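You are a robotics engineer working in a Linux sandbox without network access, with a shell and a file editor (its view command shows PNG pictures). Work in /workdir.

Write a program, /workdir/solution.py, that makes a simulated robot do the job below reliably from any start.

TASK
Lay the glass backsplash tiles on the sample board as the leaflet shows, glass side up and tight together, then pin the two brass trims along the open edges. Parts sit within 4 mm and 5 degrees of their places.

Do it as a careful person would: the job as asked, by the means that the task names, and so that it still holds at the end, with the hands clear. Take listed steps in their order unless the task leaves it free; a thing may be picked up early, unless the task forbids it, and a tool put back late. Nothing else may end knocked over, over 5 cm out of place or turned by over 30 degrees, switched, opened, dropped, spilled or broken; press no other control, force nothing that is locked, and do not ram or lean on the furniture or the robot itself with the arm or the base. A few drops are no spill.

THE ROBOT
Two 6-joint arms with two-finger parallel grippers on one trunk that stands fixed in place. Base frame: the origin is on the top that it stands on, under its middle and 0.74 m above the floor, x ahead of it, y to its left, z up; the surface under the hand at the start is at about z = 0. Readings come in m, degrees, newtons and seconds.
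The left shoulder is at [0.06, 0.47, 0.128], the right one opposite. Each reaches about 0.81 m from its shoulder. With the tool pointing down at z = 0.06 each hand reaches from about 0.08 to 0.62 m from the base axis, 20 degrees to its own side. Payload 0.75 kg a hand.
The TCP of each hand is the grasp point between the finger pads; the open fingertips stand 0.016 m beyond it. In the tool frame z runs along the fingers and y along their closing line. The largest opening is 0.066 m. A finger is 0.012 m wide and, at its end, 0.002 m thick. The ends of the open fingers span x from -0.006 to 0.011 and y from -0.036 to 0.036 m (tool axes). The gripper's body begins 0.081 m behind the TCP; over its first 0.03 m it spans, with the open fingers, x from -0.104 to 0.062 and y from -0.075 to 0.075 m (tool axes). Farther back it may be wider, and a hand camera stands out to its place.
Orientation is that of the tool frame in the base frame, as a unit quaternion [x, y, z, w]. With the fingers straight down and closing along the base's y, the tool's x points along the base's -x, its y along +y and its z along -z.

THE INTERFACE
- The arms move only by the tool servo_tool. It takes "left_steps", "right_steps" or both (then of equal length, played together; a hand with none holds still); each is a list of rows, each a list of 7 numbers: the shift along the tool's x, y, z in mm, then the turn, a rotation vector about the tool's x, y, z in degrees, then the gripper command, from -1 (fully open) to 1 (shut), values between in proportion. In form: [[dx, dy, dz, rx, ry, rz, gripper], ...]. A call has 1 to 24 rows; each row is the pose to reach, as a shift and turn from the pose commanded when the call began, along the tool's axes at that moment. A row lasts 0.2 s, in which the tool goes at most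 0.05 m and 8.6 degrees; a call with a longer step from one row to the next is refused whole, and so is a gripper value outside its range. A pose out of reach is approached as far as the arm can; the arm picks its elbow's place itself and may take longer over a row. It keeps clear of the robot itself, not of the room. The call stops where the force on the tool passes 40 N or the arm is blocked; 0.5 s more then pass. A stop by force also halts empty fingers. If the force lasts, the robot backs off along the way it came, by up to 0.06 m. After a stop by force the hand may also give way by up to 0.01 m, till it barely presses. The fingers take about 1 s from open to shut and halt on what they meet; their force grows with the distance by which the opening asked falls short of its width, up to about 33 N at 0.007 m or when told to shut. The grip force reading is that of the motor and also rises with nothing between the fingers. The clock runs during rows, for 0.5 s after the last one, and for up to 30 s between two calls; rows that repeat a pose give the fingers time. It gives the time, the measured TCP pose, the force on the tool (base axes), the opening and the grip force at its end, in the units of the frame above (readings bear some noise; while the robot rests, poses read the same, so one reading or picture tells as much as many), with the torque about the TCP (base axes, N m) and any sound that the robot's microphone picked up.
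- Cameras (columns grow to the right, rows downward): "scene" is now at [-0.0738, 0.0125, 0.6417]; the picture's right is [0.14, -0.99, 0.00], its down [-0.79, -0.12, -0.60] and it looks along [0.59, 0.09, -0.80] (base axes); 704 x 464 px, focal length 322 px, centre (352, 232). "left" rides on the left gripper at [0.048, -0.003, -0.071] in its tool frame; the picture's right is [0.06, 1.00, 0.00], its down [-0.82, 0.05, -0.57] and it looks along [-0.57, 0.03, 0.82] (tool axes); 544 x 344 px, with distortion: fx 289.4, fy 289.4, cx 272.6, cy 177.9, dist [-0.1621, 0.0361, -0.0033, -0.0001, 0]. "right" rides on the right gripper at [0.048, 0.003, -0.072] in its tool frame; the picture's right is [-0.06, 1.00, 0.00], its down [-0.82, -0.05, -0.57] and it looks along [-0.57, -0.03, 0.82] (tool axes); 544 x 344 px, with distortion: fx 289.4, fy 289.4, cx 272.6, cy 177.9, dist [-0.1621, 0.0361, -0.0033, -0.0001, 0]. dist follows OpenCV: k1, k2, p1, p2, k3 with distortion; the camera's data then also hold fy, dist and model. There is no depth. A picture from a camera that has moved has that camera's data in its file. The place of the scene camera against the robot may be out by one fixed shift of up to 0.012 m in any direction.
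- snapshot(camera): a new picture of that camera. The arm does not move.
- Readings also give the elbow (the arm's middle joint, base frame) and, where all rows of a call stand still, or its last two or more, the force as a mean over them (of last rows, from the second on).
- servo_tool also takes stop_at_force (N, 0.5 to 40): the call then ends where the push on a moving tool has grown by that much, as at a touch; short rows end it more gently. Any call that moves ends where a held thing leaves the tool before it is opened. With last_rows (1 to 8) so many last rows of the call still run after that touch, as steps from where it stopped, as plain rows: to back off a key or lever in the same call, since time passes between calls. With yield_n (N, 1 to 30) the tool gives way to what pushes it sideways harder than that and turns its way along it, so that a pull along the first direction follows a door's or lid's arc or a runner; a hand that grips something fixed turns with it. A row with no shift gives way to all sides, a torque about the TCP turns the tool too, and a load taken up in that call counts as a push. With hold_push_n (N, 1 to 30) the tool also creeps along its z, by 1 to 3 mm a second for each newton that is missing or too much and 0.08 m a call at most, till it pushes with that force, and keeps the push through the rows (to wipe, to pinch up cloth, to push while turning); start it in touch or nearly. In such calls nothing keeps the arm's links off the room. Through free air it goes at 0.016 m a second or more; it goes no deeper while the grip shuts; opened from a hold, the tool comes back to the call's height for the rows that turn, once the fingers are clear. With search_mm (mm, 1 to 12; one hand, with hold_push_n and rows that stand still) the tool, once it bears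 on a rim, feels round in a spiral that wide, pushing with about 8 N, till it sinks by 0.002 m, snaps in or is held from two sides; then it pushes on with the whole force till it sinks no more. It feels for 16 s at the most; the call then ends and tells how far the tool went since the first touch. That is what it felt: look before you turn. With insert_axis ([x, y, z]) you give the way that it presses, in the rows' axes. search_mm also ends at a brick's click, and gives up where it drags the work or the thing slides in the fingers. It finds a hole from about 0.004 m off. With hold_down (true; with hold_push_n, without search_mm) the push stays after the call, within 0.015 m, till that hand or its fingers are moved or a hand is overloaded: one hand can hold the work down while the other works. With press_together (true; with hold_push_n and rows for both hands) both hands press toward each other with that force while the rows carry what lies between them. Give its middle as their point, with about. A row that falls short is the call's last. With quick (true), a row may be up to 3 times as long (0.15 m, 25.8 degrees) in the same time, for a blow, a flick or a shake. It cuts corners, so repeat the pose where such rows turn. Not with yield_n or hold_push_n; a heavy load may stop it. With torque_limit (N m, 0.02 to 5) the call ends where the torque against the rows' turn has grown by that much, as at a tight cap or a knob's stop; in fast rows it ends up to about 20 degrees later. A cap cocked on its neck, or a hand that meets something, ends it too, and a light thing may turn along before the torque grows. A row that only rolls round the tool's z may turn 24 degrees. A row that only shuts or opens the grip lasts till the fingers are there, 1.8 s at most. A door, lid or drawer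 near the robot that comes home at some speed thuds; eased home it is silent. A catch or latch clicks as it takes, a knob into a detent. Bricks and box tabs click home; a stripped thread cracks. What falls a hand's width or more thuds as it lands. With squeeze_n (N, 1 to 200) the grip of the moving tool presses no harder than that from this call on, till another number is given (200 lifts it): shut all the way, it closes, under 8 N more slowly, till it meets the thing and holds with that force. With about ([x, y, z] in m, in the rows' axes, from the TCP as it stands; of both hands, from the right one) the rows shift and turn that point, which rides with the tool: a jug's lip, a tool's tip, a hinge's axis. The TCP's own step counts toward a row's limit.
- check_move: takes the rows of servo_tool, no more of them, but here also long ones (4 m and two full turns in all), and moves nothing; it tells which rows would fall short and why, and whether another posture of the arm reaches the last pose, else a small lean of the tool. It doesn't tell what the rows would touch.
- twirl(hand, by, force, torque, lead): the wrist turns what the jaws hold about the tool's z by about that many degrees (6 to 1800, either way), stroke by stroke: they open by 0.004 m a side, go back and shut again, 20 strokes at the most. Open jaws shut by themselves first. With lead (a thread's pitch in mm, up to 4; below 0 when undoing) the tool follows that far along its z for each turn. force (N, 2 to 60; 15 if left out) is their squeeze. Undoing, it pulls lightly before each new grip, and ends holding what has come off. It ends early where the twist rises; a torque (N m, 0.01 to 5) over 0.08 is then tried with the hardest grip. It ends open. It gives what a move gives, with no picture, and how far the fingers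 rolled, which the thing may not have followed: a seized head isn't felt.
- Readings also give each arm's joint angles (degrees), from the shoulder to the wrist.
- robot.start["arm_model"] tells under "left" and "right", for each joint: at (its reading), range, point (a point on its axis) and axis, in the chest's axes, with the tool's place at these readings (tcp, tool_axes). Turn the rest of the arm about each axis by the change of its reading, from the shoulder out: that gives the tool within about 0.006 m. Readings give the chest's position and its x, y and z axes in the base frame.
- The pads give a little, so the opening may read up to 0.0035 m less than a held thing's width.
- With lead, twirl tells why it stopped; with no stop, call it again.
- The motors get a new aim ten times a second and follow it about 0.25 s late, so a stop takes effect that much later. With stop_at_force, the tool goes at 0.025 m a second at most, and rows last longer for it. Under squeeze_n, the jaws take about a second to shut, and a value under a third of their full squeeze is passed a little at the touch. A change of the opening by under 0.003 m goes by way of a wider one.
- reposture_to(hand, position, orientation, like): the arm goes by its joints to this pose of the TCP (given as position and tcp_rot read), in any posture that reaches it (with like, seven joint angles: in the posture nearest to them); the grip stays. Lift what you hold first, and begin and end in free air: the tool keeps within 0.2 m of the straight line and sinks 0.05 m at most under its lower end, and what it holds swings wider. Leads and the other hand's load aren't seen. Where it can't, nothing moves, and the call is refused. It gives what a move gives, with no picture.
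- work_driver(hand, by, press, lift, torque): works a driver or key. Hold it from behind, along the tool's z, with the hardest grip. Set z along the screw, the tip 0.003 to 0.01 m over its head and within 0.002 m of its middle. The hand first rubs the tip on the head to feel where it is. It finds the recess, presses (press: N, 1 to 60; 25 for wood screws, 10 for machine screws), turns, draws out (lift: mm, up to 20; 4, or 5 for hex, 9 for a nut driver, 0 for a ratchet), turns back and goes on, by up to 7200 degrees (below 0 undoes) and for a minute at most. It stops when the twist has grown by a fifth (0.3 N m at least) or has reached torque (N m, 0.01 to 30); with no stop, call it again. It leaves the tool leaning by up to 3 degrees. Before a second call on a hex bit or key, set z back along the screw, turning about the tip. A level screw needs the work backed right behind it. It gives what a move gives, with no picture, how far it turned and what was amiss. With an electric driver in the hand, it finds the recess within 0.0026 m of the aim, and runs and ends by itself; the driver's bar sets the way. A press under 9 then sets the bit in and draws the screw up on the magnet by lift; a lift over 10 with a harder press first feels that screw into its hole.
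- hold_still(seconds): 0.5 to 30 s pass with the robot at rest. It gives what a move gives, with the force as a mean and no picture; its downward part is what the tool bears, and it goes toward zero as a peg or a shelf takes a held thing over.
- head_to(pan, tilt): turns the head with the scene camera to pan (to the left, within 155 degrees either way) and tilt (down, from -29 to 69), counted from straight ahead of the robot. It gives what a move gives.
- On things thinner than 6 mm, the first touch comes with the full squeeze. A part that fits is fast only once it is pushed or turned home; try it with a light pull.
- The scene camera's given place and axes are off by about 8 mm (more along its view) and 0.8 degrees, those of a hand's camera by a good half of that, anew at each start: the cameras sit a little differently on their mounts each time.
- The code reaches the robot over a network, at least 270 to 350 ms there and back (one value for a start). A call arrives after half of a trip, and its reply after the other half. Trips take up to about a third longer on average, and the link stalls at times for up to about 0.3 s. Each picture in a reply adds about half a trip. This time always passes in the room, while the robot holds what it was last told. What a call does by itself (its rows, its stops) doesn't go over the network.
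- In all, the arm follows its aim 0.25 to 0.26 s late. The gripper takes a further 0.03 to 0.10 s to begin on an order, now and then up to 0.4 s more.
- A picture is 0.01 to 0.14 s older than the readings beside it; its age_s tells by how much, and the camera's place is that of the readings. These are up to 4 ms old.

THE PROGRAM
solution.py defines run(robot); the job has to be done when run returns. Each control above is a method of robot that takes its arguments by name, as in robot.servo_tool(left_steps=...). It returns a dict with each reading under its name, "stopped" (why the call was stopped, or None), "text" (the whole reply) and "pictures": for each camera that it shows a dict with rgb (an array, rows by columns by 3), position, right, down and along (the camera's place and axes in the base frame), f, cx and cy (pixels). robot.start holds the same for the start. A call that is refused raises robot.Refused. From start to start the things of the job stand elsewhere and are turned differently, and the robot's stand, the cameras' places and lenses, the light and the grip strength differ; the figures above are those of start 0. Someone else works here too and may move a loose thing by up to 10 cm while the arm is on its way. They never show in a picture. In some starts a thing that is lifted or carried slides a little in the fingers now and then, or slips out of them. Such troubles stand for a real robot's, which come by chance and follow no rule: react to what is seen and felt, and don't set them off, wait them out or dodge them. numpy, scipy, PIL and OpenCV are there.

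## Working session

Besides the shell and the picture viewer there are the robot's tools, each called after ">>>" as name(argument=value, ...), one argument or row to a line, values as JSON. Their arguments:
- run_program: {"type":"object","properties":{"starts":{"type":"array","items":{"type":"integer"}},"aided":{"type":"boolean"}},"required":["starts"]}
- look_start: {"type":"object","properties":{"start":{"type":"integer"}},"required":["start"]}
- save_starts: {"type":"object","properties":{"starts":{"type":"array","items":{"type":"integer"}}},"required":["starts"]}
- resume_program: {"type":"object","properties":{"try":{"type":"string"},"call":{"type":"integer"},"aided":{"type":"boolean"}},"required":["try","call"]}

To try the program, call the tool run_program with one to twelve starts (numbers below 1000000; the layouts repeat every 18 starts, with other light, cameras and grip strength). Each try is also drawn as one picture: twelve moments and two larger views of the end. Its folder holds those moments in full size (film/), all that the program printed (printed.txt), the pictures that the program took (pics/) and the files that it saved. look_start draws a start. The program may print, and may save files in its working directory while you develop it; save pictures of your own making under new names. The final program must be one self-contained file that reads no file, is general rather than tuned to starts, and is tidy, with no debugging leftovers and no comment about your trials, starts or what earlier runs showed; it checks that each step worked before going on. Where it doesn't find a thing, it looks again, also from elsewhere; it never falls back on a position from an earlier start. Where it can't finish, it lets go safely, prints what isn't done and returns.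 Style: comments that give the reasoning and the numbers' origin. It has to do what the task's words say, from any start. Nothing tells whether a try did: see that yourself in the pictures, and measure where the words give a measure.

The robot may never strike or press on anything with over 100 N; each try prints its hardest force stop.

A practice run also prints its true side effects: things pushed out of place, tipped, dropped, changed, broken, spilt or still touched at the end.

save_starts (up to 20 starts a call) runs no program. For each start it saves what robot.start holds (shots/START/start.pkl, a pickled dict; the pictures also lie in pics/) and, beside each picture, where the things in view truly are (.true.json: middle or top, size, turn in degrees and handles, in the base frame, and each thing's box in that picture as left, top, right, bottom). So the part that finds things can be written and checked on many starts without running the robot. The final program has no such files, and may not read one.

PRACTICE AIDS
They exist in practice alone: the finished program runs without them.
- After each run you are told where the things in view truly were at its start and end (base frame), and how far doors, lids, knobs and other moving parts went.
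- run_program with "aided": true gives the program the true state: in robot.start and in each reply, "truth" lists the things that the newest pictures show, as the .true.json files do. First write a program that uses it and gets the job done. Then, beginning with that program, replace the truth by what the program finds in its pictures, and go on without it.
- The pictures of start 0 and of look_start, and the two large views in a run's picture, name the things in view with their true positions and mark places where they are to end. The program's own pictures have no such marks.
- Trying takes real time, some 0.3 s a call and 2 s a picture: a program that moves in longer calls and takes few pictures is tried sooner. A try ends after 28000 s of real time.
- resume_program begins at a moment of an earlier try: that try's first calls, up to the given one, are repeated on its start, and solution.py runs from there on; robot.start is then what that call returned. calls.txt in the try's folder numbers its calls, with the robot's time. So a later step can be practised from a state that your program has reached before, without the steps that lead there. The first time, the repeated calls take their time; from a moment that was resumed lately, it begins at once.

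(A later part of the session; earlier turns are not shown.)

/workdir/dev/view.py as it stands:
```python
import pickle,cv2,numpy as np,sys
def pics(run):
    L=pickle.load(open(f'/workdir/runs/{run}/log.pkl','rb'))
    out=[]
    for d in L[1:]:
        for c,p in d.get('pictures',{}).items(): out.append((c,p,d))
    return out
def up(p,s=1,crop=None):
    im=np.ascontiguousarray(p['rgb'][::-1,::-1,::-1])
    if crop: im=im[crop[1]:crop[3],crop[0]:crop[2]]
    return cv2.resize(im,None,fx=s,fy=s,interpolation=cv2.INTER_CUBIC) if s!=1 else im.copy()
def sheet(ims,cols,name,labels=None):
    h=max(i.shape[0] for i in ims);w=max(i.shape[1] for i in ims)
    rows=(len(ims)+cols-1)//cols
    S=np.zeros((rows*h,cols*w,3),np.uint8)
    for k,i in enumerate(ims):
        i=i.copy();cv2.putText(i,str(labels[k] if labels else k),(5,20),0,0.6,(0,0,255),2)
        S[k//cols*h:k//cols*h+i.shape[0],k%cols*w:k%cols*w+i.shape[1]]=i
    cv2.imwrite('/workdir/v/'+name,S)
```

```bash
cd /workdir && sed -n 100,180p src/p2_vision.py; cat src/p3_arm.py src/p4_things.py
```

```text
# ---------------------------------------------------------------------------
# Fitting known shapes to the edges in a picture
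# ---------------------------------------------------------------------------

# Points along one edge, its direction, a point on its inner side, the material
# on that side, and whether that side is brighter (1), darker (-1) or either (0).
Edge = namedtuple("Edge", "points direction inner colour brighter")
Fit = namedtuple("Fit", "pose covariance support seen")


def straight_edge(start, end, inner, colour, brighter=0):
    length = np.linalg.norm(end - start)
    count = max(3, round(length / (4 * MM)))
    places = (np.arange(count)[:, None] + 1) / (count + 1)
    return Edge(start + places * (end - start), (end - start) / length, inner, colour, brighter)


def box_edges(box, eye, top_only=False):
    """The edges of a box's silhouette as seen from eye, or those of its top face."""
    bounds, edges = np.array([box.low, box.high]), []
    faces = np.array([eye < box.low, eye > box.high])
    for along, i, j in itertools.product(range(3), (0, 1), (0, 1)):
        first, second = [axis for axis in range(3) if axis != along]
        if not (along < 2 and j == 1 if top_only else faces[i, first] != faces[j, second]):
            continue
        start, end = bounds.copy()
        start[first] = end[first] = bounds[i, first]
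        start[second] = end[second] = bounds[j, second]
        inner = bounds.mean(0)
        if top_only:
            inner[2] = box.high[2]
        edges.append(straight_edge(start, end, inner, box.colour))
    return edges


def hole_edges():
    angles = np.arange(8) * math.pi / 4
    ring = np.c_[np.cos(angles), np.sin(angles), 0 * angles]
    return [Edge(np.r_[hole, 0] + HOLE_RADIUS * ring, np.cross((0, 0, 1), ring), np.r_[hole, 0], "dark", -1)
            for hole in HOLES]


def behind(box, points, eye, margin):
    """Which points a box, grown by margin, hides from eye."""
    rays = eye - points
    rays[np.abs(rays) < 1e-9] = 1e-9
    near, far = (box.low - margin - points) / rays, (box.high + margin - points) / rays
    return np.maximum(near, far).min(1) > np.maximum(np.minimum(near, far).max(1), 0)


class Shape:
    """Boxes, and maybe further edges, that move together."""

    def __init__(self, boxes, fixed_edges=(), plain=()):
        self.boxes, self.fixed_edges, self.plain = list(boxes), list(fixed_edges), list(plain)

    def edges(self, eye):
        """The edges that show from eye, which is given in the shape's own frame."""
        edges = [(edge, None) for edge in self.fixed_edges]
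        edges += [(edge, box) for box in self.boxes for edge in box_edges(box, eye)]
        shown = []
        for edge, owner in edges:
            keep = np.ones(len(edge.points), bool)
            for box in self.boxes + self.plain:
                if box is not owner:
                    keep &= ~behind(box, edge.points, eye, 0.7 * MM)
            shown.append((edge, keep))
        return shown


class Outline:
    """A shape's edge points as they fall in a picture at one pose."""

    def __init__(self, picture, shape, pose, covers=()):
        local = inverse(picture.camera) @ pose
        shown = shape.edges(inverse(local)[:3, 3])

        def gather(field):
            return np.concatenate([np.broadcast_to(getattr(edge, field), edge.points.shape) for edge, _ in shown])
# ---------------------------------------------------------------------------
# Moving an arm
# ---------------------------------------------------------------------------

# Friction stops each joint this far short of its command, whichever way it
# goes (measured from commands and readings). At the shoulder it grows with reach.
JOINT_LAG = np.array([0.13, 0.5, 0.33, 0.12, 0.15, 0.2]) * DEG
JOINT_LAG_PER_METRE = np.array([0, 1.25, 0, 0, 0, 0]) * DEG
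ROW_SHIFT, ROW_TURN, CALL_ROWS = 49 * MM, 8.4 * DEG, 24  # the limits of servo_tool
TRAVEL_STEP, CAREFUL_STEP = 30 * MM, 8 * MM  # per row of 0.2 s
SAFE_LEEWAY = 8 * DEG  # what JOINT_LOW and JOINT_HIGH leave to the real limits


class Trouble(Exception):
    """A step didn't work out."""


class Arm:
    """One arm. Poses are true ones: its calibration is added to what it reads."""

    def __init__(self, robot, side):
        self.robot, self.side = robot, side
        self.offsets = np.zeros(6)
        self.mount = given_mount(side)
        self.read(robot.start)
        self.opening = self.gap
        self.command, self.command_known = self.reading, False
        self.load = None

    def read(self, reply):
        self.reading = shift(*reply[self.side + "_position"])
        self.reading[:3, :3] = Rotation.from_quat(reply[self.side + "_tcp_rot"]).as_matrix()
        self.gap = reply[self.side + "_finger_gap"]
        self.force = np.array(reply[self.side + "_contact_force"])

    @property
    def joints(self):
        return backward(self.side, self.reading @ TCP_TO_HAND) + self.offsets

    @property
    def hand(self):
        return forward(self.side, self.joints)

    def solve(self, hand, leeway=0.0):
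        """The true joints for a pose, or None if they aren't within their ranges."""
        joints = backward(self.side, hand)
        if joints is None:
            return None
        read = joints - self.offsets
        return joints if np.all((read > JOINT_LOW - leeway) & (read < JOINT_HIGH + leeway)) else None

    def picture(self):
        data = self.robot.snapshot(camera=self.side)["pictures"][self.side]
        # The arm settles a little after a call, so the picture's own pose is the fresher reading.
        camera = frame(np.array([data["right"], data["down"], data["along"]]).T, data["position"])
        self.reading = camera @ inverse(TCP_TO_HAND @ given_mount(self.side))
        return Picture(data, self.mount, self.hand, self.gap)

    def line(self, start, goal, step):
        """Joints along a straight line of the hand, turning as the joints would by themselves."""
        end = self.solve(goal, SAFE_LEEWAY / 2)
        if end is None:
            raise Trouble(f"the {self.side} arm can't reach {np.round(goal[:3, 3], 3)}")
        begin = forward(self.side, start)
        count = math.ceil(max(distance(begin, goal) / step, np.abs(end - start).max() / (6 * DEG), 1))
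        swung, straight = np.linspace(start, end, count + 1)[1:], []
        for joints, place in zip(swung, np.linspace(begin[:3, 3], goal[:3, 3], count + 1)[1:]):
            pose = forward(self.side, joints)
            pose[:3, 3] = place
            straight.append(self.solve(pose, SAFE_LEEWAY))
        return list(swung) if any(joints is None for joints in straight) else straight

    def move(self, *legs, pressing=False):
        """Plays legs in order, each a pose to travel to, a (pose, step) pair or a new opening."""
        legs = [(leg, TRAVEL_STEP) if isinstance(leg, np.ndarray) else leg for leg in legs]
        joints, rows = self.joints, []
        for leg, following in zip(legs, legs[1:] + [None]):
            if not isinstance(leg, tuple):
                self.opening = leg
                rows.append((rows[-1][0] if rows else self.command, leg))
                continue
            goal, step = leg
            lag = JOINT_LAG + JOINT_LAG_PER_METRE * np.linalg.norm(goal[:3, 3] - shoulder(self.side))
            for ahead in self.line(joints, goal, step):
                lead = lag * np.clip((ahead - joints) / (0.04 * DEG), -1, 1)
                rows.append((self._tool(ahead + lead), self.opening))
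                joints = ahead
            if not isinstance(following, tuple) or following[1] < step:
                # The joints need 0.4 s to catch up. Then the command falls back
                # to where they are, or they would slowly creep on toward it.
                rows += [rows[-1]] * 2 + [(self._tool(joints), self.opening)]
        stopped = self.play(rows)
        if stopped:
            raise Trouble(f"the {self.side} arm {stopped}")
        if not pressing:
            # The robot doesn't tell its command, but in free air the reading now shows it.
            drift = to_step(inverse(self.command) @ self.reading)
            self.command = self.command @ to_pose(drift * (0.6 if self.command_known else 1))
            self.command_known = True

    def reach(self, goal, within):
        """Corrects what a move has left of its error. A degree counts as 1.7 mm."""
        for _ in range(3):
            if np.linalg.norm(to_step(inverse(self.hand) @ goal) * np.repeat([1, 0.1], 3)) > within:
                self.move(goal)

    @property
    def holding(self):
        """The pads give, so the gap reads up to 3.5 mm less than what they hold."""
        return self.load is not None and -5 * MM < self.gap - self.load.width < 2.5 * MM

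    def _tool(self, joints):
        return forward(self.side, joints - self.offsets) @ inverse(TCP_TO_HAND)

    def play(self, rows, **options):
        """Sends (tool pose, opening) rows, split as the robot's limits ask. Returns why it stopped short, or None."""
        fine, last = [], self.command
        for pose, opening in rows:
            step = to_step(inverse(last) @ pose)
            count = math.ceil(max(np.linalg.norm(step[:3]) / ROW_SHIFT, np.linalg.norm(step[3:]) / ROW_TURN, 1))
            fine += [(last @ to_pose(step * (k + 1) / count), opening) for k in range(count)]
            last = pose
        for first in range(0, len(fine), CALL_ROWS):
            chunk = fine[first:first + CALL_ROWS]
            steps = [(to_step(inverse(self.command) @ pose) / np.repeat([MM, DEG], 3)).round(3).tolist()
                     + [float(np.clip(1 - 2 * opening / FULL_GAP, -1, 1))] for pose, opening in chunk]
            try:
                reply = self.robot.servo_tool(**{self.side + "_steps": steps}, **options)
            except self.robot.Refused as refusal:
                return f"was refused a move: {refusal}"
            self.read(reply)
            self.command, self.opening = chunk[-1]
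            if reply["stopped"]:
                self.command, self.command_known = self.reading, False
                return reply["stopped"]
        return None


# ---------------------------------------------------------------------------
# Where things are
# ---------------------------------------------------------------------------

# The joints read off by constant angles, drawn anew at each start. With those
# known, the hand's pose is still out by about this much, changing with posture.
OFFSET_SIGMA = np.array([1.5, 1.5, 1.5, 3, 3, 3]) * DEG
LEFT_OVER = spread(1.8, 0.45)
GOOD_SUPPORT = 0.72


class Calibration:
    """A Kalman filter over both arms' joint offsets and the board's place and heading."""

    def __init__(self):
        self.state = np.zeros(15)
        self.covariance = np.diag(np.r_[OFFSET_SIGMA, OFFSET_SIGMA, 1, 1, 10] ** 2)

    def board(self, state=None):
        x, y, angle = (self.state if state is None else state)[12:]
        return shift(x, y, BOARD_TOP) @ turn(2, angle)

    def learn(self, arm, fit):
        """Takes in a fit of the board, made where the arm now stands. False if it makes no sense."""
        own = slice(0, 6) if arm.side == "left" else slice(6, 12)
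        read, seen = arm.joints - arm.offsets, inverse(arm.hand) @ fit.pose

        def miss(state):
            return to_step(inverse(forward(arm.side, read + state[own]) @ seen) @ self.board(state))

        # Second try: the board is loose, and may have been moved since the last view.
        for moved in (self.covariance[12, 12] == 1, True):
            prior, covariance = self.state.copy(), self.covariance.copy()
            if moved:
                prior[12:] = *fit.pose[:2, 3], heading(fit.pose)
                covariance[12:, 12:] += np.diag([0.1, 0.1, 0.5]) ** 2
            state = prior
            for _ in range(3):
                slopes = np.array([miss(state + 1e-6 * step) - miss(state) for step in np.eye(15)]).T / 1e-6
                surprise = slopes @ (state - prior) - miss(state)
                weights = np.linalg.inv(slopes @ covariance @ slopes.T + fit.covariance + LEFT_OVER)
                gain = covariance @ slopes.T @ weights
                state = prior + gain @ surprise
            if surprise @ weights @ surprise < 30:  # chi-square, 6 degrees of freedom
                self.state, self.covariance = state, covariance - gain @ slopes @ covariance
                return True
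        return False


def refit(picture, shape, guess, prior, slack, covers=()):
    """Fits a shape where it should be, and also with the slack that a nudge would need. None if neither fits."""
    near, far = (fit_shape(picture, shape, guess, prior + more, covers) for more in (0, slack))
    fit = far if far.support > near.support + 0.05 else near
    return fit if fit.support > GOOD_SUPPORT and fit.seen > 60 else None


class Thing:
    """The board or a loose part, followed from picture to picture."""

    def __init__(self, pose, covariance, seen_from=None):
        self.pose, self.covariance, self.seen_from = pose, covariance, seen_from

    def follow(self, picture, shape, slack, covers=()):
        # The hand's hidden error changes with its way since the last picture.
        way = np.ones(6) if self.seen_from is None else to_step(inverse(self.seen_from) @ picture.hand)
        share = min(1.0, np.linalg.norm(way[:3]) / 0.1 + np.linalg.norm(way[3:]) / 0.5)
        fit = refit(picture, shape, self.pose, self.covariance + share * LEFT_OVER + spread(0.3, 0.1), slack, covers)
        if fit:
            self.pose, self.covariance, self.seen_from = fit.pose, fit.covariance, picture.hand
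        return fit is not None


class Part(Thing):
    """A loose part. Its colour is voted on by all pictures of it."""

    def __init__(self, kind, pose, covariance, seen_from=None, rank=(True, 1.0)):
        super().__init__(pose, covariance, seen_from)
        self.kind, self.rank = kind, rank
        self.votes = {}
        self.pins_known = kind in TILE_KINDS

    def vote(self, shades):
        for colour, shade in shades.items():
            self.votes[colour] = self.votes.get(colour, 0) + shade
        self.kind = max((kind for kind in TILE_KINDS + TRIM_KINDS if kind.size == self.kind.size),
                        key=lambda kind: self.votes[kind.colour])

    def overlaps(self, other):
        return any(box_distance(part_box(a.kind), (inverse(a.pose) @ b.pose)[:3, 3] * (1, 1, 0)) < 6 * MM
                   and abs(a.pose[2, 3] - b.pose[2, 3]) < 0.03 for a, b in ((self, other), (other, self)))


class Load:
    """A part in the fingers. hold is its pose in the hand's frame."""

    def __init__(self, part, hand):
        self.part, self.kind = part, part.kind
        # Shutting puts the part midway between the pads and square to them.
        hold = inverse(hand) @ part.pose
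        across = int(np.abs(hold[1, :3]).argmax())
        self.width = self.kind.size[across]
        normal = hold[:3, across] * np.sign(hold[1, across])
        self.hold = to_pose(np.r_[0, 0, 0, np.cross(normal, (0, 1, 0))]) @ hold
        self.hold[1, 3] = 0

    def follow(self, picture):
        """Between the pads it can only slide and swing in their plane."""
        into_part = np.kron(np.eye(2), self.hold[:3, :3].T)
        prior, slack = (into_part @ covariance @ into_part.T
                        for covariance in (spread(1.5, 0.6, 1.2, 0.6, 1.2, 0.5), spread(6, 0.5, 4, 1, 6, 0.5)))
        fit = refit(picture, part_shape(self.kind), picture.hand @ self.hold, prior, slack)
        if fit:
            self.hold = inverse(picture.hand) @ fit.pose
        return fit is not None


def sighted_parts(picture, kind, count):
    """Fits of the parts of one kind that a picture shows, with their looks."""
    # The usual height of a part's middle. If it lies lower, it is farther along the line of sight.
    for guess in part_guesses(picture, kind, 24 * MM, count):
        ray = (inverse(guess) @ picture.camera)[:3, 3]
        prior = spread(6, 6, 4, 3, 3, 5)
        prior[:3, :3] += np.outer(ray, ray) * (12 * MM / ray[2]) ** 2
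        if kind in TRIM_KINDS:
            prior[0, 0] += (12 * MM) ** 2
        fit = fit_shape(picture, part_shape(kind), guess, prior)
        seen = looks(picture, kind, fit.pose)
        if fit.support > 0.8 and fit.seen > 120 and -8 * MM < fit.pose[2, 3] < 55 * MM and max(seen.shades.values()) > 0.2:
            yield fit, seen


def find_mount(arm):
    """Finds where the camera truly sits, from the open fingers in its picture."""
    picture = arm.picture()
    picture.camera, picture.free[4:-4, 4:-4] = arm.mount, 1
    # The task gives about 4 mm and 0.4 degrees for this error.
    turned = adjoint(arm.mount)
    fit = fit_shape(picture, finger_shape(arm.gap), np.eye(4), turned @ spread(4, 4, 5.5, 0.3, 0.3, 0.3) @ turned.T)
    if fit.support > 0.85:
        arm.mount = inverse(fit.pose) @ arm.mount
    return fit.support > 0.85


def find_board(picture, shape, covers=(), near=None):
    """The best fit of the board anywhere in a picture, or None."""
    wide = spread(12, 12, 12, 4, 4, 5)
    fits = [] if near is None else [fit_shape(picture, shape, near, wide, covers)]
    if not fits or fits[0].support < 0.85:
        fits += [fit_shape(picture, shape, guess, wide, covers) for guess in board_guesses(picture)]
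    fits = [fit for fit in fits if fit.support > GOOD_SUPPORT and fit.seen > 500 and fit.covariance[:2, :2].trace() < (3 * MM) ** 2]
    return max(fits, key=lambda fit: fit.support, default=None)


def hand_pose(x, y, z, facing, lean=0.0):
    """A hand whose camera faces this way; the fingers lean that way too by lean."""
    return shift(x, y, z) @ turn(2, facing) @ turn(1, -lean) @ POINTING_DOWN


def vantage(target, height, facing, lean):
    """The hand at a height, with a point just under the fingertips in its picture."""
    hand = hand_pose(0, 0, height, facing, lean)
    eye, ray = apply(hand, (0.044, 0, -0.087)), hand[:3, :3] @ (-0.35, 0, 1)
    return shift(*(target - eye - ray * (target[2] - eye[2]) / ray[2])) @ hand
```

```bash
cd /workdir && cat src/p5_plan.py src/p6_bench.py
```

```text
# ---------------------------------------------------------------------------
# Choosing arm, grip and way
# ---------------------------------------------------------------------------

HOVER = 42 * MM
LOWEST_HOVER = 68 * MM  # a carried trim's pins then clear a trim on its cradles by 14 mm
# Leaning the hand lengthens the reach. Beyond these its cameras come near the parts.
LEANS = np.array([0, 8, -8, 16, -16, 23, -23, 30]) * DEG
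# The fingertips go this far under a part's top: nearly to a tile's underside,
# and on a trim so that its pins are well in before a finger meets the tiles.
TILE_GRIP, TRIM_GRIP = 6.3 * MM, 8.5 * MM

Grip = namedtuple("Grip", "side lean along")


def above(hand):
    return shift(z=max(HOVER, LOWEST_HOVER - hand[2, 3])) @ hand


def grip_pose(kind, lean, along=0.0):
    """The hand in a part's frame: it grips across the width and faces along x."""
    depth = TRIM_GRIP if kind in TRIM_KINDS else TILE_GRIP
    height = kind.size[2] / 2 - depth + TIP_HALF_WIDTH * abs(math.sin(lean))
    return shift(along, 0, height) @ turn(1, -lean) @ POINTING_DOWN


class Room:
    """What stands up from the table and has to be kept clear of."""

    # The camera mast and the arms' feet: x, y, radius, height.
    POSTS = [(0, 0, 0.06, 0.7), (0.06, 0.47, 0.11, 0.16), (0.06, -0.47, 0.11, 0.16)]
    HAND = np.r_[box_corners(HAND_BODY), [(0, -0.036, 0), (0, 0.036, 0)]]

    def __init__(self):
        self.leaflet = np.array([0.4, 0.05])

    def put_leaflet_behind(self, board):
        """The leaflet's stand begins 45 mm or more beyond the board, and about in line with it."""
        self.leaflet = np.array([apply(board, box_corners(SLAB))[:, 0].max() + 0.04, board[1, 3]])

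    def intrusion(self, points):
        """How deep the worst of some points reaches into anything."""
        x, y, z = points.T
        # The stand is 0.42 m wide and 0.27 m high, and its face leans back by 30 degrees.
        depths = [np.minimum.reduce([x - self.leaflet[0] - 0.6 * z, 0.26 - np.abs(y - self.leaflet[1]), 0.29 - z])]
        depths += [np.minimum(radius - np.hypot(x - a, y - b), height - z) for a, b, radius, height in self.POSTS]
        # Ornaments stand in the far right corner, and a wall runs along the left.
        depths += [np.minimum.reduce([x - 0.5, -0.42 - y, 0.22 - z]), y - 0.72]
        return max(0.0, np.max(depths))

    def strain(self, arm, *hands):
        """A cost for working at poses: infinite out of reach, about 1 for a mild drawback."""
        joints = [arm.solve(hand) for hand in hands]
        if any(angles is None for angles in joints):
            return math.inf
        # A straight elbow makes the hand unsteady, a twisted wrist means long turns.
        stretch = ramp(min(angles[2] for angles in joints), 70 * DEG, 32 * DEG)
        return 3 * stretch ** 2 + 0.4 * (joints[0][5] / math.pi) ** 2 + self.intrusion(apply(hands[0], self.HAND)) / (8 * MM)

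    def route(self, arm, goal, carried):
        """Poses on the way to a goal, the goal last. carried are points that ride with the hand."""
        start, end = arm.hand, arm.solve(goal, SAFE_LEEWAY / 2)
        if end is None:
            return [goal]
        points = np.r_[self.HAND, carried]

        def via(x, y, share):
            pose = forward(arm.side, arm.joints + share * (end - arm.joints))
            pose[:3, 3] = x, y, start[2, 3] + share * (goal[2, 3] - start[2, 3])
            return pose

        def cost(poses):
            joints, worst = arm.joints, 0.0
            for pose in poses:
                if arm.solve(pose, SAFE_LEEWAY / 2) is None:
                    return math.inf
                for joints in arm.line(joints, pose, TRAVEL_STEP):
                    worst = max(worst, self.intrusion(apply(forward(arm.side, joints), points)))
            return worst + len(poses) * MM

        (x0, y0), (x1, y1) = start[:2, 3], goal[:2, 3]
        inner = np.clip(min(x0, x1), 0.24, 0.34)
        return min([[goal], [via(x0, y1, 0.7), goal], [via(x1, y0, 0.3), goal],
                    [via(inner, y0, 0.2), via(inner, y1, 0.8), goal]], key=cost)


def grips(room, arms, kind, pose, crosswise=True):
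    """For each grip that can be had on a part, its cost and the part's pose turned to suit it."""
    found = {}
    # Off its middle a trim tends to turn in the fingers, so that is a last resort.
    offsets = (0.0, -25 * MM) if kind in TRIM_KINDS else (0.0,)
    turns = same_looks(kind) if crosswise else same_looks(GREEN)
    for arm, lean, along in itertools.product(arms, LEANS, offsets):
        if np.linalg.norm(pose[:3, 3] - shoulder(arm.side)) > 0.74:
            continue
        local = grip_pose(kind, lean, along)
        cost, index = min((room.strain(arm, pose @ turned @ local, above(pose @ turned @ local)), index)
                          for index, turned in enumerate(turns))
        if cost < math.inf:
            found[Grip(arm.side, lean, along)] = cost + (lean / (35 * DEG)) ** 2 - along / (15 * MM), pose @ turns[index]
    return found


def cheapest(first, second):
    """The cost and the grip that suit two sets of grips best; the grip is None if they share none."""
    return min([(first[grip][0] + second[grip][0], grip) for grip in first if grip in second] or [(math.inf, None)])


def resting_places(kind, laid):
    """Flat places on the board to set a part down for the other hand, as (cost, pose)."""
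    boxes = [SLAB] + RAILS + [slot_box(slot) for slot in laid]
    low, high = (np.array([getattr(box, end) for box in boxes]) for end in ("low", "high"))

    def heights(points, grown):
        inside = np.all((points[:, None, :2] >= low[:, :2] - grown) & (points[:, None, :2] <= high[:, :2] + grown), 2)
        return np.where(inside, high[:, 2], -1).max(1)

    length, width, thickness = kind.size
    # A trim stands on its pins, which have to miss all joints and holes.
    feet, legs, margin = outline_points(0.8 * length, 0.8 * width), 0.0, 0.1 * MM
    if kind in TRIM_KINDS:
        feet, legs, margin = pin_feet(kind), PIN_LENGTH, 7 * MM
    # The part itself, and the room that the open fingers need.
    needed = np.r_[outline_points(length, width), outline_points(12 * MM, width + 26 * MM)]
    for x, y, angle in itertools.product(np.arange(-140, 141, 20) * MM, np.arange(-105, 106, 15) * MM, np.arange(0, 180, 30) * DEG):
        pose = shift(x, y) @ turn(2, angle)
        points = apply(pose, feet)
        under = np.r_[heights(points, margin), heights(points, -margin if legs else margin)]
        if under.min() < max(under.max(), 0) or np.linalg.norm(points[:, None, :2] - HOLES, axis=2).min() < 1.5 * margin:
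            continue
        if heights(apply(pose, needed), 8 * MM).max() <= under[0] + 0.75 * legs:
            # Fingers may disturb laid tiles, so the bare board is better.
            yield (2.0 if under[0] > 0 else 0.0), shift(z=under[0] + legs + thickness / 2) @ pose


# The shut fingers' edges from their tips up, in the hand's frame.
SHUT_FINGERS = np.concatenate([np.linspace(tip, upper, 24) * (1, sign, 1) for sign in (1, -1) for tip, upper in (
    ((4.9, 1.8, 0), (14.1, 22.2, -46)), ((-4.9, 1.8, 0), (-21.5, 8, -46)))]) * MM
PUSH_HEIGHT, PUSH_RUN_UP = 1.2 * MM, 11 * MM


def pushing_poses(direction):
    """Ways for shut fingers to touch a tile's edge at the origin from behind a direction, as (cost, hand)."""
    for quarter, lean in itertools.product(range(4), LEANS):
        hand = hand_pose(0, 0, 0, quarter * math.pi / 2, lean)
        points = apply(hand, SHUT_FINGERS)
        points[:, 2] += (raised := PUSH_HEIGHT - points[:, 2].min())
        ahead = (points[points[:, 2] < 8 * MM] @ direction).max()
        # Fingers that hang over the tile press it down more than they push it.
        overhang = (points[points[:, 2] < 20 * MM] @ direction).max() - ahead
        yield (lean / (35 * DEG)) ** 2 + ramp(overhang, 5 * MM, 10 * MM) * 2, shift(*(-ahead * direction + (0, 0, raised))) @ hand


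# ---------------------------------------------------------------------------
# Getting about the bench and looking at it
# ---------------------------------------------------------------------------

BOARD_SLACK, PART_SLACK = spread(4, 4, 3, 1, 1, 2), spread(8, 8, 4, 2, 2, 5)
# Views of the board from well spread postures show all six joint offsets:
# facing (from the line shoulder to board, degrees), lean (degrees), height.
CALIBRATION_VIEWS = [(0, -15, 0.2), (60, 0, 0.14), (110, -15, 0.13), (0, 25, 0.1), (-50, 0, 0.14), (-90, -15, 0.15)]
# Points that each hand looks at in a search, y counted to its own side; the trays' usual places first.
SEARCH_POINTS = [[(0.3, 0.3), (0.44, 0.3), (0.44, 0.46), (0.3, 0.46)],
                 [(0.3, 0.58), (0.46, 0.6), (0.56, 0.46), (0.52, 0.24), (0.38, 0.16), (0.22, 0.2), (0.16, 0.06)],
                 [(0.2, 0.36), (0.37, 0.38), (0.37, 0.53), (0.5, 0.38), (0.5, 0.14), (0.3, 0.1), (0.16, 0.15)]]


class Bench:
    """The arms, and what is known of the things before them."""

    def __init__(self, robot):
        self.arms = [Arm(robot, side) for side in SIDES]
        self.room = Room()
        self.board = None
        self.laid, self.loose = [], []
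        self.parked = set()

    # Moving

    def go(self, arm, goal, *further, alone=True):
        """Travels to a pose over the parts, once the other arm is out of the way."""
        for other in self.arms:
            if alone and other is not arm and other.side not in self.parked:
                self.park(other)
        self.parked.discard(arm.side)
        if arm.hand[2, 3] < LOWEST_HOVER - 10 * MM:
            arm.move((shift(z=LOWEST_HOVER - arm.hand[2, 3]) @ arm.hand, CAREFUL_STEP))
        carried = np.zeros((0, 3))
        if arm.load:
            carried = apply(arm.load.hold, box_corners(part_box(arm.load.kind)))
        arm.move(*self.room.route(arm, goal, carried), *further)
        if arm.load and not arm.holding:
            raise Trouble(f"the {arm.load.kind.name} slipped out of the {arm.side} hand")

    def park(self, arm):
        self.go(arm, hand_pose(0.29, -0.47 * SIDES[arm.side], 0.15, 0), alone=False)
        self.parked.add(arm.side)

    def effort(self, arm, hand):
        """A cost for getting an arm to a pose, on the scale of Room.strain."""
        joints = arm.solve(hand)
        if joints is None:
            return math.inf
        return np.abs(joints - arm.joints).max() / (70 * DEG) + (arm.side in self.parked) * 1.5

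    # Looking

    def views(self, target, height, facings=np.arange(0, 360, 30) * DEG, leans=(-15, 0, 15, 28)):
        """Vantages on a point as (arm, hand): the handiest first, then from other sides."""
        options = []
        for arm, facing, lean in itertools.product(self.arms, facings, leans):
            hand = vantage(target, height, facing, lean * DEG)
            cost = self.room.strain(arm, hand) + self.effort(arm, hand) + (lean / 30) ** 2 + 3 * bool(arm.load)
            if cost < 15:
                options.append((cost, facing, arm, hand))
        used = []
        for _, facing, arm, hand in sorted(options, key=lambda option: option[0]):
            if all(abs(wrap(facing - other)) > 50 * DEG for other in used):
                used.append(facing)
                yield arm, hand

    def look(self, arm, hand):
        if not arm.load:
            arm.opening = FULL_GAP
        self.go(arm, hand)
        return arm.picture()

    def covers(self, picture=None, arm=None):
        """The loose parts, and the one in the hand, as things that may hide others."""
        covers = [(part_box(part.kind), part.pose) for part in self.loose]
        if arm and arm.load:
            covers.append((part_box(arm.load.kind), picture.hand @ arm.load.hold))
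        return covers

    def follow_board(self, arm, picture):
        return self.board.follow(picture, board_shape(self.laid), BOARD_SLACK, self.covers(picture, arm))

    def locate_board(self):
        """Finds the board anew, for it lies loose and may have been moved."""
        middle = np.array([0.33, 0.06, BOARD_TOP]) if self.board is None else self.board.pose[:3, 3]
        for aside in ((0, 0), (-0.09, 0), (0, -0.1), (0, 0.1)):
            for arm, hand in itertools.islice(self.views(middle + (*aside, 0), 0.17), 3):
                picture = self.look(arm, hand)
                fit = find_board(picture, board_shape(self.laid), self.covers(picture, arm), self.board and self.board.pose)
                if fit:
                    if self.board is None or apply(fit.pose, box_corners(SLAB))[:, 0].max() > self.room.leaflet[0]:
                        self.room.put_leaflet_behind(fit.pose)
                    self.board = Thing(fit.pose, fit.covariance, picture.hand)
                    return
        raise Trouble("the sample board wasn't found")

    def calibrate(self):
        """Finds the cameras' mounts, the board and the joints' offsets."""
        for arm in self.arms:
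            arm.opening = FULL_GAP
            self.park(arm)
            for facing in (40, -40, 90):
                if find_mount(arm):
                    break
                self.go(arm, hand_pose(*arm.hand[:3, 3], facing * DEG), alone=False)
        self.locate_board()
        calibration = Calibration()
        for arm in self.arms:
            learned = 0
            for count, (facing, lean, height) in enumerate(CALIBRATION_VIEWS * 2):
                if count >= len(CALIBRATION_VIEWS) and learned >= 5:
                    break
                middle = self.board.pose[:3, 3]
                out = (middle - shoulder(arm.side)) * (1, 1, 0)
                facing = math.atan2(out[1], out[0]) - SIDES[arm.side] * facing * DEG
                # If the board's middle is out of reach, a nearer part of it will do.
                hands = (vantage(middle - back * out, height + 0.02 * (count >= len(CALIBRATION_VIEWS)), facing, lean * DEG)
                         for back in np.arange(0, 0.35, 0.02))
                hand = next((hand for hand in hands if self.room.strain(arm, hand) < 3.5), None)
                fit = None if hand is None else find_board(self.look(arm, hand), board_shape(), near=self.board.pose)
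                if fit and calibration.learn(arm, fit):
                    learned += 1
                    self.board = Thing(calibration.board(), LEFT_OVER)
                    for each, offsets in zip(self.arms, calibration.state[:12].reshape(2, 6)):
                        each.offsets = offsets.copy()
            if learned < 3:
                raise Trouble(f"the {arm.side} hand saw too little of the board to work by")

    def is_fixed(self, picture, kind, pose):
        """Whether what looks like a loose part is a rail, a laid part or a drawing on the leaflet."""
        boxes = RAILS + [slot_box(slot) for slot in self.laid]
        middle, eye = apply(inverse(self.board.pose), [pose[:3, 3], picture.camera[:3, 3]])
        margin = 2 * MM
        if kind in TRIM_KINDS:
            # A rail passes for a trim at another height, so follow the line of sight to the rails' height.
            middle += (eye - middle) * (7 * MM - middle[2]) / (eye[2] - middle[2])
            boxes, margin = [box for box in boxes if box.colour == "brass"], 8 * MM
        return any(box_distance(box, middle) < margin for box in boxes) or self.room.intrusion(pose[None, :3, 3]) > 0.03

    def scan(self, picture):
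        """Adds the parts in a picture to the loose ones. Of two sightings in one place, the better stays."""
        voted = []
        for kind in dict.fromkeys(slot.kind for slot in self.open_slots()):
            for fit, seen in sighted_parts(picture, kind, 4 + sum(slot.kind.colour == kind.colour for slot in self.laid)):
                if self.is_fixed(picture, kind, fit.pose):
                    continue
                part = Part(kind, fit.pose, fit.covariance, picture.hand, (seen.whole, fit.support * min(1, fit.seen / 250)))
                rivals = [other for other in self.loose if part.overlaps(other)]
                part.votes = next((other.votes for other in rivals if other.kind.size == kind.size), {})
                best = max(rivals + [part], key=lambda each: each.rank)
                self.loose = [other for other in self.loose if other not in rivals] + [best]
                if best.votes is part.votes:
                    best.vote({} if any(votes is best.votes for votes in voted) else seen.shades)
                    voted.append(best.votes)

    def open_slots(self):
        return [slot for slot in sum(ROWS, []) + TRIMS if not any(slot is done for done in self.laid)]

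    def stock(self, kind):
        """The loose parts of a kind; those seen only in part count while there are no others."""
        parts = [part for part in self.loose if part.kind == kind]
        return [part for part in parts if part.rank[0]] or parts

    def search(self, enough, rounds=SEARCH_POINTS):
        """Looks over the table till enough() holds."""
        for points, arm in itertools.product(rounds, self.arms):
            for x, y in points:
                if enough():
                    return
                target = np.array([x, -SIDES[arm.side] * y, 0.024])
                out = target - shoulder(arm.side)
                hands = (vantage(target, 0.18, math.atan2(out[1], out[0]), lean * DEG) for lean in (-15, -5, 5, 15))
                hand = next((hand for hand in hands if self.room.strain(arm, hand) < 3.5), None)
                if hand is not None:
                    self.scan(self.look(arm, hand))

    def survey(self):
        kinds = [slot.kind for slot in self.open_slots()]
        self.search(lambda: all(sum(part.kind == kind and (part.rank[0] or kind in TRIM_KINDS) for part in self.loose)
                                >= kinds.count(kind) for kind in kinds), SEARCH_POINTS[:2])

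    def look_for(self, kind, place):
        """Searches around the place where a part went missing."""
        self.loose = [part for part in self.loose if np.linalg.norm(part.pose[:2, 3] - place[:2]) > 0.02 or part.kind != kind]
        if np.linalg.norm(place[:2] - self.board.pose[:2, 3]) < 0.35:
            self.locate_board()
        for arm, hand in itertools.islice(self.views(np.r_[place[:2], 0.024], 0.17, leans=(-15, 0, 15)), 4):
            self.scan(self.look(arm, hand))
            if any(part.rank[0] and np.linalg.norm(part.pose[:2, 3] - place[:2]) < 0.15 for part in self.stock(kind)):
                return
```

```bash
cd /workdir && cat src/p7_job.py src/p9_run.py src/debug.py; cat dev/show.py; cat build.sh
```

```text
# ---------------------------------------------------------------------------
# Handling parts
# ---------------------------------------------------------------------------

SLIDE_STEP = 3.5 * MM
FINGER_PLAY = 16 * MM  # how much wider than a part the fingers open to take it
RELAY_COST = 4.0


class Missing(Trouble):
    """A part isn't where it was taken to be."""

    def __init__(self, kind, place):
        super().__init__(f"the {kind.name} is no longer at {np.round(place, 3)}")
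        self.kind, self.place = kind, place


class Handler(Bench):
    """Picks parts up and gets them into the hand that can reach their place."""

    def arm(self, side):
        return self.arms[list(SIDES).index(side)]

    def grips_at(self, slot):
        return grips(self.room, self.arms, slot.kind, self.board.pose @ slot.place, crosswise=False)

    def relay(self, slot, first):
        """The best place to set a part down for the other hand: cost, first grip and pose on the board."""
        last, best = self.grips_at(slot), (math.inf, None, None)
        for extra, place in resting_places(slot.kind, self.laid):
            middle = grips(self.room, self.arms, slot.kind, self.board.pose @ place)
            cost, grip = cheapest(first, middle)
            cost += RELAY_COST + extra + cheapest(middle, last)[0]
            if cost < best[0]:
                best = cost, grip, inverse(self.board.pose) @ middle[grip][1]
        return best

    def fetch(self, slot):
        """Gets a part for a slot in hand. Returns the arm and the slot's place, turned to suit the grip."""
        for _ in range(6):
            self.search(lambda: self.stock(slot.kind))
            last = self.grips_at(slot)
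            choices = [(part, grips(self.room, self.arms, slot.kind, part.pose)) for part in self.stock(slot.kind)]
            if not choices:
                raise Trouble(f"no {slot.kind.name} was found")
            plans = [(*cheapest(first, last), None, part, first) for part, first in choices]
            if min(plan[0] for plan in plans) > RELAY_COST + 2:
                plans += [(*self.relay(slot, first), part, first) for part, first in choices]
            cost, grip, resting, part, first = min(plans, key=lambda plan: plan[0])
            if cost == math.inf:
                self.loose.remove(part)
                raise Trouble(f"no hand can bring the {slot.kind.name} to its place")
            arm, part.pose = self.arm(grip.side), first[grip][1]
            if self.pick(arm, part, grip_pose(slot.kind, grip.lean, grip.along)):
                if resting is None:
                    return arm, inverse(self.board.pose) @ last[grip][1]
                self.set_down(arm, resting)
        raise Trouble(f"the {slot.kind.name} didn't get into the right hand")

    def pick(self, arm, part, grip):
        """Takes a part up. False, with nothing touched, if a close look shows that it is of another kind."""
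        kind, shape = part.kind, part_shape(part.kind)
        for _ in range(3):
            picture = self.look(arm, above(part.pose @ grip))
            if not part.follow(picture, shape, PART_SLACK):
                raise Missing(kind, part.pose[:3, 3])
            if distance(arm.hand, above(part.pose @ grip)) < 12 * MM:
                break
        part.vote(looks(picture, kind, part.pose).shades)
        if part.kind != kind:
            return False
        width = float(np.abs(grip[:3, 1]) @ kind.size)
        arm.opening = max(width + FINGER_PLAY, 34 * MM)
        arm.move(shift(z=20 * MM) @ part.pose @ grip, (part.pose @ grip, CAREFUL_STEP))
        if not part.follow(arm.picture(), shape, spread(2, 1)):
            raise Missing(kind, part.pose[:3, 3])
        arm.reach(part.pose @ grip, 1.8 * MM)
        hand = arm.hand
        arm.move(0.0, pressing=True)
        self.loose.remove(part)
        arm.load = Load(part, hand)
        if not arm.holding:
            raise Trouble(f"the fingers shut to {arm.gap / MM:.0f} mm on the {kind.name}")
        arm.move((above(hand), CAREFUL_STEP))
        return True

    def hover(self, arm, place):
        """Brings the held part over a place on the board, and sees how the two lie to each other."""
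        for _ in range(3):
            picture = self.look(arm, above(self.board.pose @ place @ inverse(arm.load.hold)))
            arm.load.follow(picture)
            if self.follow_board(arm, picture):
                return
            before = self.board.pose
            self.locate_board()
            # With the board unmoved, it was only this view that showed too little of it.
            if np.linalg.norm(apply(before, place[:3, 3]) - apply(self.board.pose, place[:3, 3])) < 6 * MM:
                return self.go(arm, above(self.board.pose @ place @ inverse(arm.load.hold)))
        raise Trouble("the board keeps moving")

    def lower(self, arm, place):
        """Lowers the held part till it rests at a place on the board."""
        goal = self.board.pose @ shift(z=-1.5 * MM) @ place @ inverse(arm.load.hold)
        arm.move(shift(z=24 * MM) @ goal, (goal, CAREFUL_STEP), pressing=True)
        # The soft joints may have left it hanging.
        gap = arm.hand[2, 3] - goal[2, 3]
        if gap > 2 * MM:
            arm.move((shift(z=-1 * MM) @ goal, SLIDE_STEP), pressing=True)
        if not arm.holding:
            raise Trouble(f"the {arm.load.kind.name} slipped out of the {arm.side} hand")

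    def let_go(self, arm, play):
        """Opens by play and rises. Returns the part, which is loose again."""
        part, hand = arm.load.part, arm.hand
        part.pose, part.covariance, part.seen_from = hand @ arm.load.hold, spread(1.5, 1), None
        opening, arm.load = arm.load.width + play, None
        self.loose.append(part)
        arm.move(opening, (above(hand), CAREFUL_STEP))
        return part

    def set_down(self, arm, place):
        self.hover(arm, place)
        self.lower(arm, place)
        self.let_go(arm, 12 * MM)


# ---------------------------------------------------------------------------
# Laying the tiles
# ---------------------------------------------------------------------------

UP, LEFT = np.array([0.0, 1, 0]), np.array([-1.0, 0, 0])
# A tile is set down this far out from its place: clear of its neighbour for all
# the hand's error, and with room for a finger between it and the row above.
SET_DOWN_OFFSET = np.array([9, -14, 0]) * MM
# The arms are soft, so aiming this far into a stop presses with a few newtons.
OVERSHOOT = 4 * MM
TIGHT, NEAR_ENOUGH = 0.9 * MM, 3 * MM


class Tiler(Handler):

    def lay_tile(self, slot):
        arm, place = self.fetch(slot)
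        self.hover(arm, shift(*SET_DOWN_OFFSET) @ place)
        self.lower(arm, shift(*SET_DOWN_OFFSET) @ place)
        against = shift(-OVERSHOOT, SET_DOWN_OFFSET[1], -0.7 * MM) @ place
        arm.move((self.board.pose @ against @ inverse(arm.load.hold), SLIDE_STEP), pressing=True)
        part = self.let_go(arm, 6 * MM)
        self.push(slot, UP, -SET_DOWN_OFFSET[1])
        self.loose.remove(part)
        self.laid.append(slot)

    def push(self, slot, direction, gap):
        """Pushes a tile that lies gap short of its place home with the shut fingertips."""
        edge = (slot.place[:3, 3] - direction * slot.kind.size / 2) * (1, 1, 0)

        def at(hand, back):
            return self.board.pose @ shift(*(edge - back * direction)) @ hand

        start = gap + PUSH_RUN_UP
        cost, arm, hand = min(((extra + self.room.strain(arm, at(hand, 0), at(hand, -OVERSHOOT), above(at(hand, start)), above(at(hand, 0)))
                                + self.effort(arm, at(hand, start)), arm, hand)
                               for arm in self.arms for extra, hand in pushing_poses(direction)), key=lambda option: option[0])
        if cost == math.inf:
            raise Trouble(f"no hand reaches behind the {slot.kind.name}")
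        if not self.follow_board(arm, self.look(arm, above(at(hand, start)))):
            self.locate_board()
            self.go(arm, above(at(hand, start)))
        arm.opening = 0.0
        arm.move(shift(z=20 * MM) @ at(hand, start), (at(hand, start), CAREFUL_STEP))
        arm.reach(at(hand, start), 3 * MM)
        arm.move((at(hand, -OVERSHOOT), SLIDE_STEP), pressing=True)
        arm.move((at(hand, 5 * MM), SLIDE_STEP), (above(at(hand, 5 * MM)), CAREFUL_STEP))

    def inspect(self, slot):
        """How a laid part lies to its place, as a step in the board's axes; None if it isn't seen there."""
        others = [other for other in self.laid if other is not slot]
        for attempt in range(2):
            middle = apply(self.board.pose, slot.place[:3, 3])
            for arm, hand in itertools.islice(self.views(middle, 0.125), 2):
                picture = self.look(arm, hand)
                if self.board.follow(picture, board_shape(self.laid, with_tiles=False), BOARD_SLACK, self.covers()):
                    fit = refit(picture, laid_shape(slot, others), self.board.pose @ slot.place,
                                spread(2, 2, 0.3, 0.2, 0.2, 1), spread(6, 6, 3, 3, 4, 5))
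                    if fit:
                        step = to_step(inverse(self.board.pose @ slot.place) @ fit.pose)
                        return np.kron(np.eye(2), slot.place[:3, :3]) @ step
            if attempt == 0:
                self.locate_board()
        return None

    def tighten(self, slot, directions):
        """Checks a laid tile, and pushes it again while it stands out against one of the directions."""
        for pushes in range(3):
            error = self.inspect(slot)
            if error is None or error[2] > 2.2 * MM or np.abs(error[3:]).max() > 12 * DEG:
                self.laid = [other for other in self.laid if other is not slot]
                raise Missing(slot.kind, apply(self.board.pose, slot.place[:3, 3]))
            gap, direction = max(((-error[:3] @ direction, direction) for direction in directions), key=lambda option: option[0])
            if gap < TIGHT or pushes == 2:
                break
            self.push(slot, direction, gap)
        if gap > NEAR_ENOUGH:
            raise Trouble(f"the {slot.kind.name} stays {gap / MM:.0f} mm from its place")


# ---------------------------------------------------------------------------
# The job
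# ---------------------------------------------------------------------------

class Job(Tiler):

    def recover(self, trouble):
        """After a trouble: empties the hands safely and finds what went astray."""
        missing = [(trouble.kind, trouble.place)] if isinstance(trouble, Missing) else []
        for arm in self.arms:
            if arm.holding:
                places = [(extra + self.room.strain(arm, hand, above(hand)), place)
                          for extra, spot in resting_places(arm.load.kind, self.laid) for turned in same_looks(GREEN)
                          for place in [spot @ turned] for hand in [self.board.pose @ place @ inverse(arm.load.hold)]]
                self.set_down(arm, min(places, key=lambda option: option[0])[1])
            elif arm.load:
                missing.append((arm.load.kind, arm.hand[:3, 3]))
                arm.move(arm.load.width + FINGER_PLAY)
                arm.load = None
        for kind, place in missing:
            self.look_for(kind, place)

    def insist(self, step, *arguments):
        """Tries a step till it works, five times at the most."""
        trouble = None
        for _ in range(5):
            try:
                if trouble:
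                    self.recover(trouble)
                return step(*arguments)
            except Trouble as new:
                trouble = new
                print(f"Trouble: {trouble}")
        raise trouble

    def tile(self, slot, ends_row):
        if any(slot is other for other in self.open_slots()):
            self.lay_tile(slot)
        self.tighten(slot, [UP])
        if ends_row:
            self.push(slot, LEFT, NEAR_ENOUGH)
            self.tighten(slot, [UP, LEFT])

    def work(self):
        self.insist(self.calibrate)
        self.insist(self.survey)
        for row in ROWS:
            for slot in row:
                self.insist(self.tile, slot, slot is row[-1])


def run(robot):
    job = Job(robot)
    try:
        job.work()
    except Trouble as trouble:
        print(f"Not done, because {trouble}:", ", ".join(slot.kind.name for slot in job.open_slots()))
    for arm in job.arms:
        job.park(arm)


# ---- development hooks (not in the final program) ----
import pickle as _pk, time as _tm, traceback as _tb, os as _os, glob as _gl
LOG = dict(pics=[], fits=[], calls=[], notes=[], saves=[])
_U = np.array([1e3] * 3 + [1 / DEG] * 3)
np.set_printoptions(precision=1, suppress=True, linewidth=200)
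_T = dict(t=0.0, n=0)
_FN = _tb.extract_stack()[-1].filename
def _where():
    return '>'.join(f.name for f in _tb.extract_stack()[:-2] if f.name[0] not in '_<' and f.name not in ('run', 'work', 'insist', 'call') and f.filename == _FN)
class _Spy:
    def __init__(s, r): s._r = r; s.start = r.start; s.Refused = r.Refused
    def __getattr__(s, name):
        f = getattr(s._r, name)
        def call(**k):
            r = f(**k); _T['n'] += 1
            _T['t'] = r.get('time_s', _T['t'])
            if r.get('truth'): _T['truth'] = r['truth']
            LOG['calls'].append(dict(n=_T['n'], name=name, args=k, where=_where(), reply={a: b for a, b in r.items() if a not in ('pictures', 'truth')}))
            if r.get('stopped'): note('[stopped: %s]' % r['stopped'][:160])
            return r
        return call
_pic0 = Arm.picture
def _pic(self):
    p = _pic0(self); p.index = len(LOG['pics'])
    d = dict(p.data); d['rgb'] = cv2.imencode('.png', d['rgb'])[1]
    j = _T.get('job')
    LOG['pics'].append(dict(data=d, mount=self.mount, hand=p.hand, gap=p.gap, side=self.side, n=_T['n'], t=_T['t'], where=_where(), offsets=self.offsets.copy(), truth=_T.get('truth'),
        laid=len(j.laid) if j else 0, board=j and j.board and j.board.pose, hold=self.load and self.load.hold))
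    return p
Arm.picture = _pic
_fit0 = fit_shape
def fit_shape(picture, shape, guess, covariance, covers=()):
    f = _fit0(picture, shape, guess, covariance, covers)
    try: px = Outline(picture, shape, f.pose, covers).pixels.astype(np.float16)
    except Exception: px = np.zeros((0, 2))
    LOG['fits'].append(dict(pic=getattr(picture, 'index', -1), where=_where(), guess=guess, prior=covariance, fit=tuple(f), px=px, camera=picture.camera,
        boxes=[tuple(b) for b in shape.boxes], plain=[tuple(b) for b in shape.plain], edges=[tuple(e) for e in shape.fixed_edges], covers=[(tuple(b), p) for b, p in covers]))
    return f
def note(*a):
    LOG['notes'].append('%d t=%.0f p%d ' % (_T['n'], _T['t'], len(LOG['pics']) - 1) + ' '.join(str(x) for x in a))
_print = print
def print(*a, **k): note('PRINT', *a); _print('t=%.0f' % _T['t'], *[str(x)[:170] for x in a], **k)
def _wrap(cls, name, after):
    f = getattr(cls, name, None)
    if f is None: return
    def _w(self, *a, **k):
        r = f(self, *a, **k)
        try: x = after(self, r, *a, **k)
        except Exception as e: x = ('hook failed', e)
        if x is not None: note(name, *x)
        return r
    setattr(cls, name, _w)
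def _stock(j): return [' | '.join('%s%s %s' % (p.kind.name[:11], '' if p.rank[0] else '?', np.round(p.pose[:3, 3] * 1e3).astype(int)) for p in j.loose)]
def _plain(j):
    return dict(arms=[dict(offsets=a.offsets, mount=a.mount, command=a.command, command_known=a.command_known, opening=a.opening,
                           load=a.load and dict(kind=a.load.kind.name, hold=a.load.hold, width=a.load.width)) for a in j.arms], leaflet=j.room.leaflet, parked=set(j.parked),
                board=dict(j.board.__dict__), laid=[i for i, s in enumerate(sum(ROWS, []) + TRIMS) if any(s is o for o in j.laid)],
                loose=[{**p.__dict__, 'kind': p.kind.name, 'votes': dict(p.votes)} for p in j.loose], n=_T['n'], t=_T['t'])
def _save(j, tag):
    LOG['saves'].append({**_plain(j), 'tag': tag}); return ['SAVE', tag]
def _restore(j, s):
    K = {k.name: k for k in TILE_KINDS + TRIM_KINDS}
    for a, d in zip(j.arms, s['arms']):
        a.__dict__.update(d)
        if d['load']:
            a.load = Load.__new__(Load); a.load.__dict__.update(d['load']); a.load.kind = K[d['load']['kind']]
            a.load.part = Part(a.load.kind, a.hand @ a.load.hold, LEFT_OVER); a.load.part.pins_known = True; a.load.part.votes = {a.load.kind.colour: 1.0}
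    j.room.leaflet, j.parked = s['leaflet'], set(s['parked']); j.board = Thing(None, None); j.board.__dict__.update(s['board'])
    j.laid = [(sum(ROWS, []) + TRIMS)[i] for i in s['laid']]
    for d in s['loose']:
        p = Part(K[d['kind']], d['pose'], d['covariance']); p.__dict__.update({**d, 'kind': p.kind}); j.loose.append(p)
    _T['n'], _T['t'] = s['n'], s['t']
_wrap(Job, 'calibrate', lambda j, r: [np.r_[j.arms[0].offsets, j.arms[1].offsets] / DEG, to_step(j.board.pose) * _U])
_wrap(Job, 'survey', lambda j, r: _stock(j))
_wrap(Job, 'look_for', lambda j, r, *a: _stock(j))
_wrap(Job, 'locate_board', lambda j, r: [to_step(j.board.pose) * _U])
_wrap(Job, 'follow_board', lambda j, r, *a: None if r else ['FAILED'])
_wrap(Load, 'follow', lambda l, r, *a: None if r else ['in hand FAILED'])
_wrap(Job, 'pick', lambda j, r, a, p, g: [r, a.side, p.kind.name, np.round(p.pose[:3, 3] * 1e3), 'lean %.0f gap %.1f' % (math.atan2(g[0, 2], -g[2, 2]) / DEG, a.gap * 1e3)])
_wrap(Job, 'lower', lambda j, r, a, p: [to_step(inverse(p) @ inverse(j.board.pose) @ a.hand @ a.load.hold) * _U])
_wrap(Job, 'set_down', lambda j, r, a, p: [to_step(p) * _U])
_wrap(Job, 'push', lambda j, r, s, d, g: [s.kind.name, d, '%.1f' % (g * 1e3)])
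_wrap(Job, 'inspect', lambda j, r, s, *a: [s.kind.name, None if r is None else r * _U])
_wrap(Job, 'insist', lambda j, r, step, *a: _save(j, step.__name__ + ' ' + (a[0].kind.name if a else '')))
_init0 = Job.__init__
def _init(self, robot):
    _init0(self, robot); _T['job'] = self
    if robot.start.get('time_s', 0) > 5:
        # resumed: take the state that an earlier try saved at this very moment
        for f in sorted(_gl.glob('/workdir/runs/*/saves.pkl'), reverse=True):
            for s in _pk.load(open(f, 'rb')):
                if abs(s['t'] - robot.start['time_s']) < 0.02 and np.allclose(s['at'], robot.start['left_position'] + robot.start['right_position'], atol=0.004):
                    _restore(self, s); self.calibrate = self.survey = lambda: None; _print('restored', f, s['tag']); return
        raise RuntimeError('no saved state at %s' % robot.start['time_s'])
Job.__init__ = _init
_save0 = _save
def _save(j, tag):
    r = _save0(j, tag); c = [c['reply'] for c in LOG['calls'] if 'left_position' in c['reply']]
    if c: LOG['saves'][-1]['at'] = list(c[-1]['left_position']) + list(c[-1]['right_position'])
    else: LOG['saves'].pop()
    return r
_run = run
def run(robot):
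    try: _run(_Spy(robot))
    except Exception: _print(_tb.format_exc()[-1200:])
    finally:
        _print('calls', _T['n'], 'pics', len(LOG['pics']), 'sim s', _T['t'], 'cpu', round(_tm.process_time()))
        _pk.dump(LOG, open('log.pkl', 'wb')); _pk.dump(LOG['saves'], open('saves.pkl', 'wb')); open('notes.txt', 'w').write('\n'.join(LOG['notes']) + '\n')
# show.py RUN i,j,k|a:b [cols] [scale] [nodots]: pictures of a dev run with the last fits drawn
import sys,pickle,cv2,numpy as np,glob
sys.path.insert(0,'/workdir/dev')
from view import sheet
run=sorted(glob.glob('/workdir/runs/*'+sys.argv[1]))[-1];L=pickle.load(open(run+'/log.pkl','rb'))
idx=[]
for part in sys.argv[2].split(','):
    if ':' in part: a,b=part.split(':');idx+=range(int(a),min(int(b),len(L['pics'])))
    else: idx.append(int(part))
cols=int(sys.argv[3]) if len(sys.argv)>3 else 3;s=float(sys.argv[4]) if len(sys.argv)>4 else 1
ims=[];labs=[]
for i in idx:
    p=L['pics'][i];im=np.ascontiguousarray(cv2.imdecode(p['data']['rgb'],1)[::-1,::-1,::-1]);H,W=im.shape[:2]
    if s!=1: im=cv2.resize(im,None,fx=s,fy=s,interpolation=cv2.INTER_CUBIC if s>1 else cv2.INTER_AREA)
    F=[f for f in L['fits'] if f['pic']==i%len(L['pics'])]
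    if len(sys.argv)<=5:
        for f in F:
            if f['fit'][2]<0.5 and len(F)>6: continue
            for u in f['px'].astype(float): cv2.circle(im,tuple(np.round(((np.array([W,H])-1-u+.5)*s-.5)*16).astype(int)),int(10*max(s,1)**.5),(0,0,255) if f['fit'][2]>.72 else (255,0,255),-1,cv2.LINE_AA,4)
    ims.append(im);labs.append('%d %s %s'%(i,p['where'].split('>')[-1][:14],' '.join('%.2f'%f['fit'][2] for f in F[:5])))
sheet(ims,cols,'a.png',labs)
#!/bin/bash
# build.sh [extra files...]: concatenates the parts into solution.py
cd /workdir; cat src/p?_*.py "$@" > solution.py; python3 -m py_compile solution.py && wc -l solution.py
```

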